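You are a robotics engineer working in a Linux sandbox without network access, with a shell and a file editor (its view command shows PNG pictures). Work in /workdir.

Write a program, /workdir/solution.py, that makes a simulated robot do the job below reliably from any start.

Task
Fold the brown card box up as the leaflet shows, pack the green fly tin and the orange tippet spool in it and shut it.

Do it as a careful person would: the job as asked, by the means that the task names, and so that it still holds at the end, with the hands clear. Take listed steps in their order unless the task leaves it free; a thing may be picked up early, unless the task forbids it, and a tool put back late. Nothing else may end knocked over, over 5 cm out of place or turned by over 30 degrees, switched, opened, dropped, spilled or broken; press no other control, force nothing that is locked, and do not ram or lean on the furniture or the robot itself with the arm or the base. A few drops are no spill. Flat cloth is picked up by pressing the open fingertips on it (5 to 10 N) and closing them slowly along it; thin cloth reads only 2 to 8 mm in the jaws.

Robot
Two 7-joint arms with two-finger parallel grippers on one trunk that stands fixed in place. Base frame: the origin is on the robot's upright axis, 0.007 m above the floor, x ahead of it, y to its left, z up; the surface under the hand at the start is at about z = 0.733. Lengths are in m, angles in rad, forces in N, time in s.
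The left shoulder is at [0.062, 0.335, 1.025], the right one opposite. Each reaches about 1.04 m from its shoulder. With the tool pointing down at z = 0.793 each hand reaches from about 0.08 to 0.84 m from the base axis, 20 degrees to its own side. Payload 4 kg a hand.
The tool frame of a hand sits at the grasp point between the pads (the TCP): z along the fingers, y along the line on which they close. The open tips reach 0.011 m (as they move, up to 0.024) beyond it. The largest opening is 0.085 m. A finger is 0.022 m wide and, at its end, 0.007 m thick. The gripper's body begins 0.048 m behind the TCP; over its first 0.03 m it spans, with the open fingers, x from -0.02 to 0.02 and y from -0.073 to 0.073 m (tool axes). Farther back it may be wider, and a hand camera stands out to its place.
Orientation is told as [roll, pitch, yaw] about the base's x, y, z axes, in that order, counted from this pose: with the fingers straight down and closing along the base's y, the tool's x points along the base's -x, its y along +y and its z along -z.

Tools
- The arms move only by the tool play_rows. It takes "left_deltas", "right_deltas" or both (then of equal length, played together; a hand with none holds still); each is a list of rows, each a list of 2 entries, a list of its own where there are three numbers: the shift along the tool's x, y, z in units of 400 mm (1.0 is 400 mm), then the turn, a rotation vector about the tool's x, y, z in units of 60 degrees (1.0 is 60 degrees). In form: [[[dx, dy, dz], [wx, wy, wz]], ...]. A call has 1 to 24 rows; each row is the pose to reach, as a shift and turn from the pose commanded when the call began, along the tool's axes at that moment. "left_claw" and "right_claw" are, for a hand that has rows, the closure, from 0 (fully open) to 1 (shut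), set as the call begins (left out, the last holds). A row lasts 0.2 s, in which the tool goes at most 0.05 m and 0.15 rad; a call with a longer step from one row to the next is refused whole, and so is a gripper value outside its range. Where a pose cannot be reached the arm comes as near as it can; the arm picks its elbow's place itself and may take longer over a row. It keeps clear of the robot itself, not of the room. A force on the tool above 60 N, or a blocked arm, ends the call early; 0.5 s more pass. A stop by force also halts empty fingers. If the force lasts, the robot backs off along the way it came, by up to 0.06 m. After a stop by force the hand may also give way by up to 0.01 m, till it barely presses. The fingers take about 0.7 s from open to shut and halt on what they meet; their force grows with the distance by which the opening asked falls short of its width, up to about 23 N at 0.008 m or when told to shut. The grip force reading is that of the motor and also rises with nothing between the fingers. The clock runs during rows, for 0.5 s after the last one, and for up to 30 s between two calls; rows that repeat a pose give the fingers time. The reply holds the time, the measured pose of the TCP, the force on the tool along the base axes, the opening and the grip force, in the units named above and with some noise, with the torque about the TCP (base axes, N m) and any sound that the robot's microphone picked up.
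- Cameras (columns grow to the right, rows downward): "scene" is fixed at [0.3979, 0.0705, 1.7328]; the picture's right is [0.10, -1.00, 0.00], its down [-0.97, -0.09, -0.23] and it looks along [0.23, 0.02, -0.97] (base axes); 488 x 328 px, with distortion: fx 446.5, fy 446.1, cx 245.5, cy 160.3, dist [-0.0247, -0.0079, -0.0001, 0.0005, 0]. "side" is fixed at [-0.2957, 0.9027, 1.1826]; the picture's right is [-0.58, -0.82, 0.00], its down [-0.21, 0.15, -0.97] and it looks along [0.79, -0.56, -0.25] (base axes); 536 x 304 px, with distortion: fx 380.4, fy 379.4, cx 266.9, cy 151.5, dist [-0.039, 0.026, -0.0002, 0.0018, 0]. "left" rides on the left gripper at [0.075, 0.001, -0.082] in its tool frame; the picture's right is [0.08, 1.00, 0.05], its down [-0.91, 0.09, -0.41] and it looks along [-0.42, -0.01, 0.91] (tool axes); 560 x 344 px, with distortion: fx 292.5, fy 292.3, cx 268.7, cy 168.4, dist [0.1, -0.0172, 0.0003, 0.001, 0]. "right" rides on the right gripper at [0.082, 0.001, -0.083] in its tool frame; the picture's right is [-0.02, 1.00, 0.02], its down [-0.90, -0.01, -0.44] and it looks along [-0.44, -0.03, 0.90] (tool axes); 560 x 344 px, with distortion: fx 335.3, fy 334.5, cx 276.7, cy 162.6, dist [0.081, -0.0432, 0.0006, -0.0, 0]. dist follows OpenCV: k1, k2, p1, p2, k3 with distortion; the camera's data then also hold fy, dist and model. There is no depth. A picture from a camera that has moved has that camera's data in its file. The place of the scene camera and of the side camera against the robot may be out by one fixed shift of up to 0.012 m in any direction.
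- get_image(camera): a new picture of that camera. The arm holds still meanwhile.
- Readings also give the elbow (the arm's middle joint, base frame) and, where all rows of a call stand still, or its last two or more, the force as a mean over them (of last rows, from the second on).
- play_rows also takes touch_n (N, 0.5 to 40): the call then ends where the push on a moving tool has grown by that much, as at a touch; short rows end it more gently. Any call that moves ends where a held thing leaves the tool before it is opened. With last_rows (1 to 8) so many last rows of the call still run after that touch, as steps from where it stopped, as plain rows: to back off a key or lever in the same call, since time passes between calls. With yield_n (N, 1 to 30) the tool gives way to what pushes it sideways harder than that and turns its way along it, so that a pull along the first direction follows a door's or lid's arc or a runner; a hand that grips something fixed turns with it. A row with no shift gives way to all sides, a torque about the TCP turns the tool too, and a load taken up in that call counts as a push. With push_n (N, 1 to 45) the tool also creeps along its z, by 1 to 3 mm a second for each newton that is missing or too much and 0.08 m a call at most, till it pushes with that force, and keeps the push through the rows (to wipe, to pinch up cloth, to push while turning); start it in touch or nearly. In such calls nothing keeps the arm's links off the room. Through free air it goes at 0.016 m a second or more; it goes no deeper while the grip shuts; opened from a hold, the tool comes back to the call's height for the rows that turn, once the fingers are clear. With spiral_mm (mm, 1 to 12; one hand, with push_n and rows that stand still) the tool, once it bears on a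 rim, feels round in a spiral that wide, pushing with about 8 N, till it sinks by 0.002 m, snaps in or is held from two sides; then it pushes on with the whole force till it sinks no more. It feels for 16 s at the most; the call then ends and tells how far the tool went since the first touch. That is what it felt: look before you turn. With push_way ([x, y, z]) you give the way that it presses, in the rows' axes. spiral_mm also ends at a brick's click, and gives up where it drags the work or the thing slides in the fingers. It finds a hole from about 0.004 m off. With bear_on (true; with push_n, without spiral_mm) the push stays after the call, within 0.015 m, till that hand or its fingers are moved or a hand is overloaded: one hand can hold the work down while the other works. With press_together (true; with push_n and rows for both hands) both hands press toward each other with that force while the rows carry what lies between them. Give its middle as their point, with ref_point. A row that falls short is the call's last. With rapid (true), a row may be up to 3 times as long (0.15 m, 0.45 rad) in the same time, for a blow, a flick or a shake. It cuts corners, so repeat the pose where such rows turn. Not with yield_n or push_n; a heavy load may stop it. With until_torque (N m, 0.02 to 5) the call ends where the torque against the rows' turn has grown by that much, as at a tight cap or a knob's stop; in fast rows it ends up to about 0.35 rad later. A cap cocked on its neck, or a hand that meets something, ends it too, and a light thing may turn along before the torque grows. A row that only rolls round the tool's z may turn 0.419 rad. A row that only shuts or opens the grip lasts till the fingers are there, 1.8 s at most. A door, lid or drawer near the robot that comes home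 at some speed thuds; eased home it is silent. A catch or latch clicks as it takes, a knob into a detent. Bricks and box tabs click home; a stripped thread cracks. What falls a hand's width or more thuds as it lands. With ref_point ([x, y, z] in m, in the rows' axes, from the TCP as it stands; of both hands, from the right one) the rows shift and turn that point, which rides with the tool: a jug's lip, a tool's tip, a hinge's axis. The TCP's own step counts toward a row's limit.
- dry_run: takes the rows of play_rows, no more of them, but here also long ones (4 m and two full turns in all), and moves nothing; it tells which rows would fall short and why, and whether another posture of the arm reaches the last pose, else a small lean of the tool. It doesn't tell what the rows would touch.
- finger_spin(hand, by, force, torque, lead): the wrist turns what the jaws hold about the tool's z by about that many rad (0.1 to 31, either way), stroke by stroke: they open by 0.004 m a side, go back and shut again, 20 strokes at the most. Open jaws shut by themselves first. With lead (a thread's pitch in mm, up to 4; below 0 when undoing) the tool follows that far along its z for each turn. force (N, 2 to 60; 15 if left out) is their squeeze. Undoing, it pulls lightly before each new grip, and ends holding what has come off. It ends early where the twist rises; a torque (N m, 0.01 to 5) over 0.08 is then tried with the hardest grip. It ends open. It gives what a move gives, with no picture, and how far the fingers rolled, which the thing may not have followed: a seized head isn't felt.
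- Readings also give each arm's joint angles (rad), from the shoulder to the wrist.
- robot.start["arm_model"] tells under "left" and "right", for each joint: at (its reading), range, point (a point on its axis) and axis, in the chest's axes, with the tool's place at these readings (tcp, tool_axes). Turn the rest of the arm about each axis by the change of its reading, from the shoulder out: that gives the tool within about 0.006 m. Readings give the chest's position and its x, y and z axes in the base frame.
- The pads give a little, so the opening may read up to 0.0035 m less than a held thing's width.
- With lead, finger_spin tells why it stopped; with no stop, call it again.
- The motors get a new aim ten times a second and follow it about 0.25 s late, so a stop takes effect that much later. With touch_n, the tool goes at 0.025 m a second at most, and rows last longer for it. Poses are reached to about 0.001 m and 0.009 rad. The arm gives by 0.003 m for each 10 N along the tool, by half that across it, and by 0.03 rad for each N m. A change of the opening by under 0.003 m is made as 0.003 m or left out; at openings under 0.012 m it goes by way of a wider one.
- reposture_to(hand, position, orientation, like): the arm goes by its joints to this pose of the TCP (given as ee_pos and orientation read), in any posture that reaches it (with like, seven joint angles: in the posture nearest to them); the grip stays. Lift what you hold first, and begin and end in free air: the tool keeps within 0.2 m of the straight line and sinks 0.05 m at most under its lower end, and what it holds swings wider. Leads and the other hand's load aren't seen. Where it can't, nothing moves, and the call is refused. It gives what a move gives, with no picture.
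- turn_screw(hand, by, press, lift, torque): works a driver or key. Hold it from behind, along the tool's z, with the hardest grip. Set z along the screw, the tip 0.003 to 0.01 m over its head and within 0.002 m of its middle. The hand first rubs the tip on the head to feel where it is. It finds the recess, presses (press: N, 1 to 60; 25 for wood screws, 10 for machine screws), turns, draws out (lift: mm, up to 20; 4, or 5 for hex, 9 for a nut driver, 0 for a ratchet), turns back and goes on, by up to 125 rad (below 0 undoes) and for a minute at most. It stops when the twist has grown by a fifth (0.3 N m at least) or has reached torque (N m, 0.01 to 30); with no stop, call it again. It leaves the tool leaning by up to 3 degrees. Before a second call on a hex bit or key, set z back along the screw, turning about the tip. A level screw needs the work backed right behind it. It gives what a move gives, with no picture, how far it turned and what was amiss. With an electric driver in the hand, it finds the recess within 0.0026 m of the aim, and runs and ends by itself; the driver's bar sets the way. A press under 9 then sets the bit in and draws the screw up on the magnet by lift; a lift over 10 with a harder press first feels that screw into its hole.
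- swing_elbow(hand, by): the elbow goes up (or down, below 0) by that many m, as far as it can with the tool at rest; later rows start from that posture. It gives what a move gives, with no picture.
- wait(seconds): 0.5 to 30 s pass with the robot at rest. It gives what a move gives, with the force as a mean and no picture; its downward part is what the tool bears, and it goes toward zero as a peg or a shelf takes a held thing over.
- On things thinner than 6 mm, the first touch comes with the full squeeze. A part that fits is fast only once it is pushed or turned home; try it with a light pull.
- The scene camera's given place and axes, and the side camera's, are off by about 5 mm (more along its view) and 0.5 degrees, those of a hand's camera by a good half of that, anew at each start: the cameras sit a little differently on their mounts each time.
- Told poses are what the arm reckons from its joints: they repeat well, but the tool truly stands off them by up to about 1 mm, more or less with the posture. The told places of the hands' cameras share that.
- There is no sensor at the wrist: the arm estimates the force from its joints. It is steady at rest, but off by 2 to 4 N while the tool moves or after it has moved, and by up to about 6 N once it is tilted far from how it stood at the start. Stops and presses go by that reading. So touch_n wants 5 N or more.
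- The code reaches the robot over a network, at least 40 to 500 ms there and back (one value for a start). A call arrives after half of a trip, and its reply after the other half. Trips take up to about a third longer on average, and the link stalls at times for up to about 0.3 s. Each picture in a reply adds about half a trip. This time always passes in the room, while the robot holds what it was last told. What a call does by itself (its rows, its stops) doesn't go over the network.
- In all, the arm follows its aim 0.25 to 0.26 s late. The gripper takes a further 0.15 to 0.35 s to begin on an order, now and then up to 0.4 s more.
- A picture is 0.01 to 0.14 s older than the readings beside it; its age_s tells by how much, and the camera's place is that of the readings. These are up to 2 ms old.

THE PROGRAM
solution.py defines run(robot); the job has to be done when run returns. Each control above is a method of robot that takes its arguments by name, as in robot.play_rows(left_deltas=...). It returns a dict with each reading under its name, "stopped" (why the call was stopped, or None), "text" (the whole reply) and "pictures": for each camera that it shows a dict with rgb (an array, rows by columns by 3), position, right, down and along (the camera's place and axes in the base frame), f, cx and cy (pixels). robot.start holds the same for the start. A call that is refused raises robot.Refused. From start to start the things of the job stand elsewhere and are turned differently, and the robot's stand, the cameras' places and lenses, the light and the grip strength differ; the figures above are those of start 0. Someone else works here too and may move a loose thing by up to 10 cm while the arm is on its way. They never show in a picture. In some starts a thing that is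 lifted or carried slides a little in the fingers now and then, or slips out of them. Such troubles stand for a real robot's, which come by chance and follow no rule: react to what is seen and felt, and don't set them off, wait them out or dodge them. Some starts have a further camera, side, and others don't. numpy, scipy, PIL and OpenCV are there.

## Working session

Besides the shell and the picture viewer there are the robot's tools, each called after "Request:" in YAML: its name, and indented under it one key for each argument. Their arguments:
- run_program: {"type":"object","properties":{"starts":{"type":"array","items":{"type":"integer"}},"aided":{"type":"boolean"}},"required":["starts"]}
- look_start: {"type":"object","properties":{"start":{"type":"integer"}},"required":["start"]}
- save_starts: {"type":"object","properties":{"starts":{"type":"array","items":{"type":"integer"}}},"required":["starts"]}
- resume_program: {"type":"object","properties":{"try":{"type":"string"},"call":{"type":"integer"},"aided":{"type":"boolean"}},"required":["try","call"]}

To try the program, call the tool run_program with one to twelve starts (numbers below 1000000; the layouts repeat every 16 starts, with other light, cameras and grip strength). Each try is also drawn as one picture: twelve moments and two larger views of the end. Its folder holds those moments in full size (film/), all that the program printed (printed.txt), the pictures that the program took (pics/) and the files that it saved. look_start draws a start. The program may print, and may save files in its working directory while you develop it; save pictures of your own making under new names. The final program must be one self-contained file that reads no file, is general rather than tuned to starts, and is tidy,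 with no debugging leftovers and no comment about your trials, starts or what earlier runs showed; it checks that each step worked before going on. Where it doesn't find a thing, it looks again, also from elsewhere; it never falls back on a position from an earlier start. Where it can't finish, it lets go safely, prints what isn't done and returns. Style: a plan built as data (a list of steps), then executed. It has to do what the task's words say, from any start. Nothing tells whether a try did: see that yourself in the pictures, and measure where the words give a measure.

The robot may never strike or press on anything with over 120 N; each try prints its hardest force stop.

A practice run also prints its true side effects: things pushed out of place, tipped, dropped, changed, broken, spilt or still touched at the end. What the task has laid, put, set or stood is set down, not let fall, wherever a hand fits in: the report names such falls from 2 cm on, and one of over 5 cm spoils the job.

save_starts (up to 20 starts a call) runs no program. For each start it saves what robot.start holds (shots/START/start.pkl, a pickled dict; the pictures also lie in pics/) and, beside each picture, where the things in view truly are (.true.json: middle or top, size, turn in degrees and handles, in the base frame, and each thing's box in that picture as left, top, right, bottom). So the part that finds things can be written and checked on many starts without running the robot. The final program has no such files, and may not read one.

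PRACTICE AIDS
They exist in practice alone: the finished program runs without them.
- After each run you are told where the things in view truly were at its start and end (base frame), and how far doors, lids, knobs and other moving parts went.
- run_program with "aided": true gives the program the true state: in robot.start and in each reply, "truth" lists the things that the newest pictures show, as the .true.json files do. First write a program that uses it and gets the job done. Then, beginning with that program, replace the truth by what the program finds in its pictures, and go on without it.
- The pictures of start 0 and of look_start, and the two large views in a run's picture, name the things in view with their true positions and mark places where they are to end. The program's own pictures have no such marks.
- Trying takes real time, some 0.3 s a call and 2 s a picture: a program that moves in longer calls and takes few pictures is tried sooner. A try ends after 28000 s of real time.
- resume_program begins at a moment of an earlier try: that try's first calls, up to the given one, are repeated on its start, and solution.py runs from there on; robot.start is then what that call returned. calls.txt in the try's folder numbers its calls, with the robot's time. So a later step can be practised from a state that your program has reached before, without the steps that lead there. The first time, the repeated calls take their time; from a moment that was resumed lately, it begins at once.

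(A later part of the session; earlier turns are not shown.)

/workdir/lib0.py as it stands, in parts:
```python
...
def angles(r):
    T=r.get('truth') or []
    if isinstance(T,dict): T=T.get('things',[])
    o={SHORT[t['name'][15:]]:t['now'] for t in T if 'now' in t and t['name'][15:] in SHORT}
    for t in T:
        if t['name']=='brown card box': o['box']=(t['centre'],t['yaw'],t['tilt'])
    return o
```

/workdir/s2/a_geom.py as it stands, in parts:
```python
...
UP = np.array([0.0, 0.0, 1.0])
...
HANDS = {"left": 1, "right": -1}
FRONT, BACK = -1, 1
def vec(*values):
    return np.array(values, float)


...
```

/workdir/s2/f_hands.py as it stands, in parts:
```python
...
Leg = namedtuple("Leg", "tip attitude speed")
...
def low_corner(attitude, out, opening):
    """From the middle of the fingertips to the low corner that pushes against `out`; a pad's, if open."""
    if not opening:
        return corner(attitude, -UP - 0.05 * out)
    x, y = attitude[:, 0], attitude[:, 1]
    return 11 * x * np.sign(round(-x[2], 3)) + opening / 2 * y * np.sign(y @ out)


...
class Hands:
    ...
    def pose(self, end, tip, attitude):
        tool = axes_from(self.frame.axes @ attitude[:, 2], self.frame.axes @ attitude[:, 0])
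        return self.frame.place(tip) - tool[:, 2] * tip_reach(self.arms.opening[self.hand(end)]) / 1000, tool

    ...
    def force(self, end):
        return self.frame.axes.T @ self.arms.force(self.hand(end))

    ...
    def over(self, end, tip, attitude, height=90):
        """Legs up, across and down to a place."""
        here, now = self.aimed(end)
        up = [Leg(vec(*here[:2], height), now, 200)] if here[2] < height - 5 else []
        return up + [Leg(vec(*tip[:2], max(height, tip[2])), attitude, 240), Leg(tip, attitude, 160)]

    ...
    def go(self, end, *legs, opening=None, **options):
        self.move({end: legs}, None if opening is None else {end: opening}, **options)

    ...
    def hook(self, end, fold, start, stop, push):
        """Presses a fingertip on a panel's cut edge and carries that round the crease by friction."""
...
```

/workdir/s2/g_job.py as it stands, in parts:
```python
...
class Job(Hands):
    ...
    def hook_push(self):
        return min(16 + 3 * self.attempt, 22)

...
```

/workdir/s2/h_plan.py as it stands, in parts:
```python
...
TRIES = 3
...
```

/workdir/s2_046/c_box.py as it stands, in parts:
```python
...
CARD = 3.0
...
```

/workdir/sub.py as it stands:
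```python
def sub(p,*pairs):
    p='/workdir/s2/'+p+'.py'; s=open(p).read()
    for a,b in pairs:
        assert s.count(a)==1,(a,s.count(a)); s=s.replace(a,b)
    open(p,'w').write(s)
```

```bash
cd /workdir && echo 24; W=135 ./V 048_start24 11 1,42; echo 19; W=135 ./V 048_start19 11 1,20; echo 23;  W=135 ./V 048_start23 2 1,52
```

```text
24
== 11 near wing up (call 241)
#242 474s fold_wing: B[140.3 240.5 90.1]f[-0 -0 1] box[-0.1 0.5 -0.7 -0.2] 
#243 478s hold: F[-24.0 182.5 4.0]f[2 -3 11] 
#244 479s bear: F[-24.0 182.6 3.8]f[3 -7 21] 
#245 481s bear: F[-23.9 182.6 3.7]f[1 -10 25] 
#246 483s hook: B[128.7 187.5 5.7]f[2 -1 12] 
#247 485s hook: B[147.2 187.9 3.8]f[0 -1 2] 
#248 486s hook: B[138.8 187.4 3.4]f[9 1 4] 
#249 487s bear: F[-23.9 182.8 3.8]f[-7 -6 23] B[138.0 187.4 3.6]f[13 1 4] 
#250 489s bear: 
#251 490s hook: F[-24.0 182.7 3.8]f[-10 -4 22] B[134.1 187.5 18.0]f[13 2 1] NW=19 
#252 492s hook: B[125.2 187.3 33.6]f[13 1 7] NW=41 
#253 494s hook: F[-24.0 182.7 3.7]f[2 -9 26] B[108.4 187.5 46.3]f[10 -0 11] NW=68 
#254 495s crease: F[-24.6 182.8 4.3]f[1 -2 2] B[90.3 189.3 44.8]f[2 1 5] box[-2.0 0.4 -0.7 1.0] NW=88 stopped in row 4 (right hand): th
HITCH near wing up: stopped in row 4 (right hand): the force on the tool passed its limit at 60 N (the readings are 
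#255 497s let_go: F[-25.3 182.1 14.8]f[2 -3 -2] B[89.8 188.6 54.0]f[-0 -0 -1] box[-10.4 -3.5 -0.7 4.2] NW=46 
   seen-true [0.2 -0.4 0.7 0.2]
#261 507s slide: F[-8.7 11.1 6.1]f[5 -3 10] B[-22.9 195.7 6.3]f[2 -1 16] box[-10.5 1.9 -0.7 3.6] 
#262 511s slide: F[-2.0 11.2 5.9]f[1 -0 10] B[-5.0 196.5 6.3]f[-7 -2 12] box[-3.6 1.9 -0.7 1.4] 
#263 512s slide: F[5.5 8.4 5.9]f[0 -1 10] B[8.0 194.2 6.4]f[-6 1 13] box[3.6 -0.5 -0.7 0.3] 
#264 513s let_go: F[6.0 8.1 15.9]f[3 -2 -0] B[8.5 194.3 16.6]f[1 -0 -1] 
   seen-true [-0.1 -0.4 0.7 -0.0]
#268 518s fold_wing: B[139.9 240.6 90.2]f[1 -0 1] box[0.2 0.4 -0.7 0.0] 
#269 522s hold: F[-23.9 182.4 3.7]f[4 -5 12] B[140.0 239.4 90.2]f[0 0 0] 
#270 523s bear: F[-23.9 182.5 3.7]f[2 -8 21] 
#271 525s bear: F[-23.9 182.4 3.6]f[1 -10 27] 
#272 527s hook: F[-26.7 183.2 3.6]f[-2 -7 26] B[140.8 186.0 3.3]f[17 2 9] box[-4.4 2.4 -0.7 -0.4] NW=6 
#273 529s hook: B[147.5 187.1 3.1]f[0 -1 11] NW=25 
#274 530s hook: B[139.3 187.7 3.2]f[11 2 11] 
#275 531s bear: F[-25.3 183.4 3.8]f[-9 -3 24] B[139.3 187.8 3.2]f[20 5 13] 
#276 533s bear: F[-22.7 184.0 3.8]f[-10 -3 23] 
#277 534s bear: F[-20.8 184.1 3.7]f[-10 -3 23] 
#278 535s hook: B[127.8 187.1 16.7]f[4 -2 2] NW=50 
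#279 537s hook: F[-18.5 184.6 3.9]f[-8 -3 24] B[119.0 187.5 30.2]f[3 -2 -1] box[-1.8 2.3 -0.7 -0.2] NW=65 
#280 539s hook: F[-18.3 184.9 3.6]f[6 -10 29] B[107.5 187.1 40.6]f[4 -1 0] NW=79 
#281 542s crease: B[62.6 187.6 15.1]f[2 -0 6] box[-7.4 -0.1 -0.7 -0.2] NW=156 
#282 542s crease: B[61.6 187.8 12.9]f[2 -1 6] NW=162 
#283 544s crease: 
#284 559s crease: 
#285 561s crease: B[120.1 187.3 64.1]f[1 -0 0] NW=98 
#286 564s let_go: F[-24.3 182.7 14.5]f[1 -2 -2] B[120.4 187.0 73.9]f[1 -1 0] 
   seen-true [-0.0 -0.5 0.7 0.2]
19
== 11 near wing up (call 222)
#223 447s fold_wing: B[140.1 240.0 90.4]f[0 -1 -1] 
#224 450s hold: F[-24.5 182.4 4.8]f[0 -4 10] 
#225 452s bear: F[-24.5 182.4 4.6]f[3 -8 20] 
#226 454s bear: F[-24.5 182.5 4.6]f[1 -9 26] 
#227 456s hook: B[128.9 187.2 6.1]f[3 -1 6] 
#228 458s hook: B[146.9 186.8 4.2]f[0 -1 0] 
#229 459s hook: B[138.5 187.5 4.1]f[7 -2 2] 
#230 461s bear: F[-24.7 182.7 4.6]f[-10 -5 21] B[137.4 187.3 4.0]f[14 2 4] 
#231 462s bear: 
#232 464s hook: B[134.2 187.3 17.3]f[14 2 -0] NW=17 
#233 465s hook: F[-23.4 182.9 4.7]f[-9 -4 21] B[115.0 187.3 33.6]f[0 1 -1] NW=1 
#234 467s hook: F[-23.5 182.9 4.6]f[4 -8 27] B[103.7 187.1 43.8]f[1 -2 -0] 
#235 470s crease: B[63.8 187.0 15.9]f[1 -1 -0] 
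#236 471s crease: 
#237 472s crease: 
#238 480s crease: 
#239 482s crease: B[119.8 187.4 65.0]f[0 -1 -0] 
#240 484s let_go: F[-24.4 183.9 13.4]f[-0 -2 -1] B[119.4 186.6 75.7]f[0 -2 -1] 
   seen-true [0.4 0.1 0.5 0.1] WT=89/94 IW=89/85
23
== 2 near side up (call 22)
#23 52s hold: F[-43.7 -5.0 6.2]f[5 -3 18] box[-0.9 -0.1 -0.7 0.1] 
#24 53s bear: F[-43.7 -5.0 6.1]f[0 -2 25] 
#25 55s hook: B[99.9 1.9 8.4]f[3 2 4]w74 
#26 57s hook: B[117.8 1.8 5.9]f[2 1 -0]w73 
#27 58s hook: B[116.5 1.0 4.3]f[13 1 1]w76 
#28 60s bear: F[-42.7 -5.0 6.1]f[-9 0 23] 
#29 61s hook: B[98.8 2.0 24.6]f[1 1 -1]w72 
#30 62s hook: B[89.5 1.6 41.5]f[1 1 -1]w72 
#31 64s hook: F[-42.5 -5.1 5.9]f[2 -2 27] B[97.7 2.1 41.2]f[0 -1 -1]w72 
#32 65s lift_edge: B[122.6 2.2 19.3]f[1 -0 0]w72 
#33 66s hook: B[121.9 2.1 9.2]f[1 -0 -1]w73 
#34 67s hook: B[103.1 2.2 9.2]f[1 1 0]w73 
#35 69s bear: F[-43.0 -5.0 6.3]f[-9 1 23] B[93.5 1.9 9.4]f[1 1 -0]w72 
#36 70s bear: B[84.6 2.0 9.3]f[1 1 1]w73 
#37 71s bear: F[-41.5 -4.8 6.0]f[-10 -0 24] B[75.5 2.2 9.3]f[0 -0 0]w73 box[0.4 0.1 -0.7 0.4] 
#38 72s hook: B[67.3 2.1 26.9]f[0 -0 -2]w72 
#39 74s hook: B[53.5 2.1 39.9]f[1 1 -1]w72 
   !! hands 3 mm apart at [7 -9 51] in call 40
#40 76s hook: F[-41.3 -4.8 5.9]f[6 -4 28] B[45.6 2.0 45.9]f[2 1 -0]w72 
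#41 77s crease: B[42.4 -1.2 37.7]f[2 1 -0]w30 box[-1.9 -0.1 -0.7 0.3] 
#42 80s crease: B[43.4 1.7 30.0]f[1 0 -1]w30 
#43 80s crease: 
#44 81s crease: 
#45 90s crease: 
#46 92s crease: B[102.2 1.6 74.3]f[1 1 -2]w30 
#47 93s let_go: F[-43.9 -4.5 15.8]f[-0 0 1] B[102.4 1.6 84.0]f[1 1 -1]w30 
   seen-true [0.8 -0.5 0.7 -0.2]
#51 99s hold: F[-44.1 -4.8 6.3]f[4 -2 17] 
#52 101s bear: F[-44.1 -4.8 6.1]f[3 -3 28] 
#53 103s hook: B[99.3 1.7 8.3]f[1 2 4]w73 
#54 105s hook: B[118.0 1.5 5.3]f[-1 2 -0]w72 
#55 106s hook: B[108.3 1.5 5.6]f[6 1 0]w74 
#56 108s bear: F[-44.1 -4.5 6.2]f[-9 -1 23] B[107.2 0.9 4.5]f[13 2 2]w76 
#57 109s bear: F[-41.0 -4.4 6.3]f[-12 0 23] B[106.6 0.8 3.9]f[17 1 3]w76 
#58 110s hook: B[103.2 1.0 22.1]f[17 1 1]w76 NS=19 
#59 112s hook: B[89.0 1.1 43.8]f[14 3 8]w76 NS=47 
#60 113s hook: F[-41.7 -4.1 5.9]f[4 -4 28] B[92.3 1.5 42.2]f[7 1 3]w74 NS=42 
#61 114s lift_edge: B[111.0 1.4 19.1]f[1 1 -1]w72 box[-4.7 0.2 -0.7 0.3] NS=20 
#62 116s hook: B[121.6 2.2 9.4]f[-1 1 -1]w72 
#63 117s hook: B[102.5 1.8 8.9]f[0 0 -2]w72 
#64 118s bear: F[-44.3 -4.7 5.9]f[-8 -1 24] B[99.8 1.1 9.1]f[8 1 1]w74 
#65 120s bear: F[-42.6 -4.8 6.3]f[-12 0 23] B[98.3 0.7 9.8]f[16 1 6]w76 NS=23 
#66 121s bear: F[-41.5 -4.8 6.1]f[-12 0 23] 
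#67 122s hook: B[79.7 1.4 25.8]f[4 2 1]w73 NS=56 
#68 124s hook: B[62.2 1.8 41.8]f[3 1 0]w73 NS=77 
#69 126s hook: F[-41.6 -4.7 6.0]f[7 -4 30] B[54.7 2.3 45.1]f[3 1 -2]w72 NS=86 
#70 128s crease: B[52.3 -0.4 38.8]f[3 1 -0]w31 box[-8.0 0.1 -0.7 0.3] NS=117 
#71 131s crease: B[42.7 1.5 31.6]f[2 1 4]w31 NS=135 
#72 132s crease: B[41.7 1.6 30.1]f[4 2 8]w31 NS=138 NFE=-5 NBE=-5 
#73 132s crease: NFE=-9 NBE=-9 
#74 141s crease: F[-44.7 -4.7 6.1]f[6 -4 29] B[40.3 1.6 29.2]f[3 2 7]w31 NS=140 NFE=-11 NBE=-11 
```

```bash
cd /workdir && grep -E "^#3(0[5-9]|1[0-9]|2[0-7]|3[4-9]|40) " runs/048_start31/log.txt | cut -c1-260; grep -E "^(326|327|334|335|336|337) " runs/048_start31/calls.txt | cut -c1-400
```

```text
#305 527s pack: F[-25.9 5.6 84.4]f[-2 -1 0]w49 tin[-26 6 85]t0 
#306 529s set_down: F[-26.2 5.8 9.2]f[-2 -0 2]w49 tin[-27 6 10]t0 
#307 530s set_down: F[-26.2 6.1 9.7]f[-2 -0 2]w58 
#308 531s set_down: F[-25.7 6.2 95.1]f[-4 -2 -1]w58 
#309 534s let_go: F[-24.2 5.5 105.3]f[-1 -1 -0]w58 B[0.7 279.6 210.2]f[2 2 -3] 
#310 536s stand_back: F[-24.7 3.9 100.6]f[-2 -1 -0]  left hand out of reach, approached as far as the arm can: row 1 (row 1: joint 4 at its end (1 is at the shoulder); short by 0.005 m and 0.0 rad)
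#311 538s stand_back: F[-0.3 -98.2 119.4]f[-1 -2 1] 
#312 540s stand_back: F[-0.2 -100.3 119.9]f[-1 -1 0] 
#315 542s lies_inside: F[-0.1 10.0 110.3]f[-2 0 -0]w85 
#317 543s nudge_tin: F[-0.1 10.3 97.1]f[-2 -0 -0] 
#318 545s nudge_tin: F[21.5 7.4 7.3]f[-2 -0 -0] 
#319 547s nudge_tin: F[-1.0 7.3 6.8]f[-1 -2 -1] tin[-45 6 10]t0 
#320 551s let_go: F[-0.7 7.3 16.5]f[-1 -2 -1] B[4.1 429.8 225.5]f[3 2 -2] 
#321 553s stand_back: F[-0.3 -100.4 119.8]f[-3 0 0] B[1.7 279.3 209.8]f[2 1 -1] 
#324 554s lies_inside: F[-0.2 9.0 110.1]f[-3 -3 -0]w85 
#326 556s pick: F[0.3 -180.9 199.9]f[-2 -1 0]w85 
#327 560s pick: B[-180.7 571.6 65.8]f[1 -0 -2]w85 
#334 570s let_go: F[0.2 -180.4 209.9]f[-3 -1 -0]w85 B[-179.8 690.8 9.1]f[1 -0 -2]  right hand out of reach, approached as far as the arm can: row 11 (row 11: joint 4 at its end (1 is at the shoulder); short by 0.012 m and 0.0 rad)
#335 572s stand_back: F[-0.0 -180.2 210.2]f[-3 -1 -1] B[-178.3 688.7 55.3]f[2 -1 -2]  right hand out of reach, approached as far as the arm can: row 2 (row 2: joint 4 at its end (1 is at the shoulder); short by 0.024 m and 0.0 rad)
#336 576s stand_back: B[2.8 130.8 207.4]f[2 1 -1] 
#337 579s stand_back: B[-0.1 130.0 205.7]f[2 -1 -2] 
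#340 580s lies_inside: F[0.1 -70.1 200.4]f[-3 -1 -2]w85 
326 556.3 s play_rows
327 559.8 s play_rows
334 569.6 s play_rows
335 572.5 s play_rows
336 576.4 s play_rows
337 578.8 s reposture_to
```

```bash
cd /workdir && cp -r s2 s2_048 && python3 - <<'E'
from sub import sub
sub('b_arms',('''            short = [hand for hand in rows if hand + " hand out of reach" in self.reading["text"]]
            if self.reading["stopped"] or short:
                self.adrift |= set(self.model if self.reading["stopped"] else short)
                self.aim.update({hand: self.pose(hand) for hand in (self.model if self.reading["stopped"] else short)})
                raise''','''            if self.reading["stopped"] or "hand out of reach" in self.reading["text"]:
                halted = set(HANDS if self.reading["stopped"] else rows)
                self.adrift |= halted
                self.aim.update({hand: self.pose(hand) for hand in halted})
                raise'''))
sub('f_hands',('''                    Leg(edge + 6 * out, attitude, 20))
''','''                    Leg(edge + 6 * out + 1.3 * UP, attitude, 20))
            self.go(end, Leg(edge + 0.5 * out + 1.3 * UP, attitude, 20), Leg(edge + 0.5 * out, attitude, 20))
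'''),
('''        radius, half = length - 14, CARD / 2
''','''        radii, half = length - vec(8, 10, 12, 14, 14, 14, 14, 14), CARD / 2
'''),
('''                   - contact, attitude, 70) for a in np.linspace(85, angle, 8)]''','''                   - contact, attitude, 70) for radius, a in zip(radii, np.linspace(85, angle, len(radii)))]'''),
('''    def crease(self''','''    def get_behind(self, end, fold, start, push):
        """Gets shut fingers behind a panel, which is hooked up first if it lies flat."""
        if start < 25:
            self.hook(end, fold, 0, 60, push)
        else:
            beside = fold.hinge + fold.out * (fold.length + 8) + 10 * UP - low_corner(fold.attitude, fold.out, 0)
            self.go(end, *self.over(end, beside, fold.attitude, 75), opening=0)

    def crease(self'''))
sub('g_job',('''        self.hook(BACK, fold, 0, 60, self.hook_push())
        self.crease(BACK, fold, 165''','''        self.get_behind(BACK, fold, self.angles[name], self.hook_push())
        self.crease(BACK, fold, 165'''),
('''        self.hook(BACK, fold, 0, 60, self.hook_push())
        self.crease(BACK, fold._replace(att''','''        self.get_behind(BACK, fold, self.angles["flap"], self.hook_push())
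        self.crease(BACK, fold._replace(att'''),
('147 + 2 * self.attempt','147 + 1.25 * self.attempt'),
('vec(-70, -30 * end, 20)','vec(-70, 15 * end, 20)'))
sub('h_plan',('TRIES = 3','ATTEMPTS = (0, 1, 2, 1, 2)'),('for job.attempt in range(TRIES):','for job.attempt in ATTEMPTS:'),
('''"""Tries a step until its check says that it worked."""''','''"""Tries a step until its check says that it worked; a higher attempt is made with more force."""'''))
E
./B; python3 fake.py 0 | tail -1;  W=135 ./V 048_start23 2 56,70; grep -h -E "crease:.* (NS|FS)=[789][0-9]( |$)" runs/04[78]_*/log.txt | grep -o -E "(NS|FS)=[0-9]+" | tr '\n' ' '
```

```text
-- 0 t=619 calls=321
#80 151s hold: F[-44.6 -4.9 6.2]f[4 -3 16] box[-0.9 0.4 -0.7 0.1] 
#81 153s bear: F[-44.7 -4.8 6.0]f[3 -5 27] 
#82 154s fold_side: B[97.1 12.1 40.0]f[1 1 -2]w30 
#83 155s crease: 
#84 157s crease: B[43.8 1.7 32.0]f[7 2 8]w31 NS=140 NFE=-9 NBE=-9 
#85 158s crease: B[41.2 1.6 28.9]f[10 4 14]w32 NS=145 NFE=-22 NBE=-22 
#86 159s crease: B[39.9 1.7 27.4]f[9 4 12]w32 NS=148 NFE=-31 NBE=-31 
#87 168s crease: B[38.4 1.6 23.7]f[6 2 7]w31 NS=154 NFE=-58 NBE=-58 
#88 169s crease: B[102.3 2.0 74.0]f[1 2 -2]w30 NS=92 NFE=-30 NBE=-30 
#89 171s let_go: F[-45.0 -4.5 15.0]f[-1 1 -1] B[102.6 2.4 83.6]f[0 1 -1]w30 
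   seen-true [1.2 -0.2 0.7 -0.1]
== 3 far side up (call 92)
NS=84 NS=87 FS=87 NS=87 FS=87 NS=86 FS=87 NS=87 FS=87 NS=85 FS=87 NS=87 FS=87 NS=86 FS=87 NS=86 FS=87 NS=86 FS=87 NS=85 FS=87 NS=86 FS=87 NS=85 FS=87 NS=84 NS=87 FS=87 NS=83 NS=92 FS=144 NS=90 FS=87 NS=83 NS=88 FS=87 NS=86 NS=87 FS=87 
```

```bash
cd /workdir && python3 - <<'E'
from sub import sub
sub('g_job',('147 + 1.25 * self.attempt, 8)','147.5 + 0.5 * out[0] + 0.7 * self.attempt, 8)'))
E
./B
```

```text
(no output)
```

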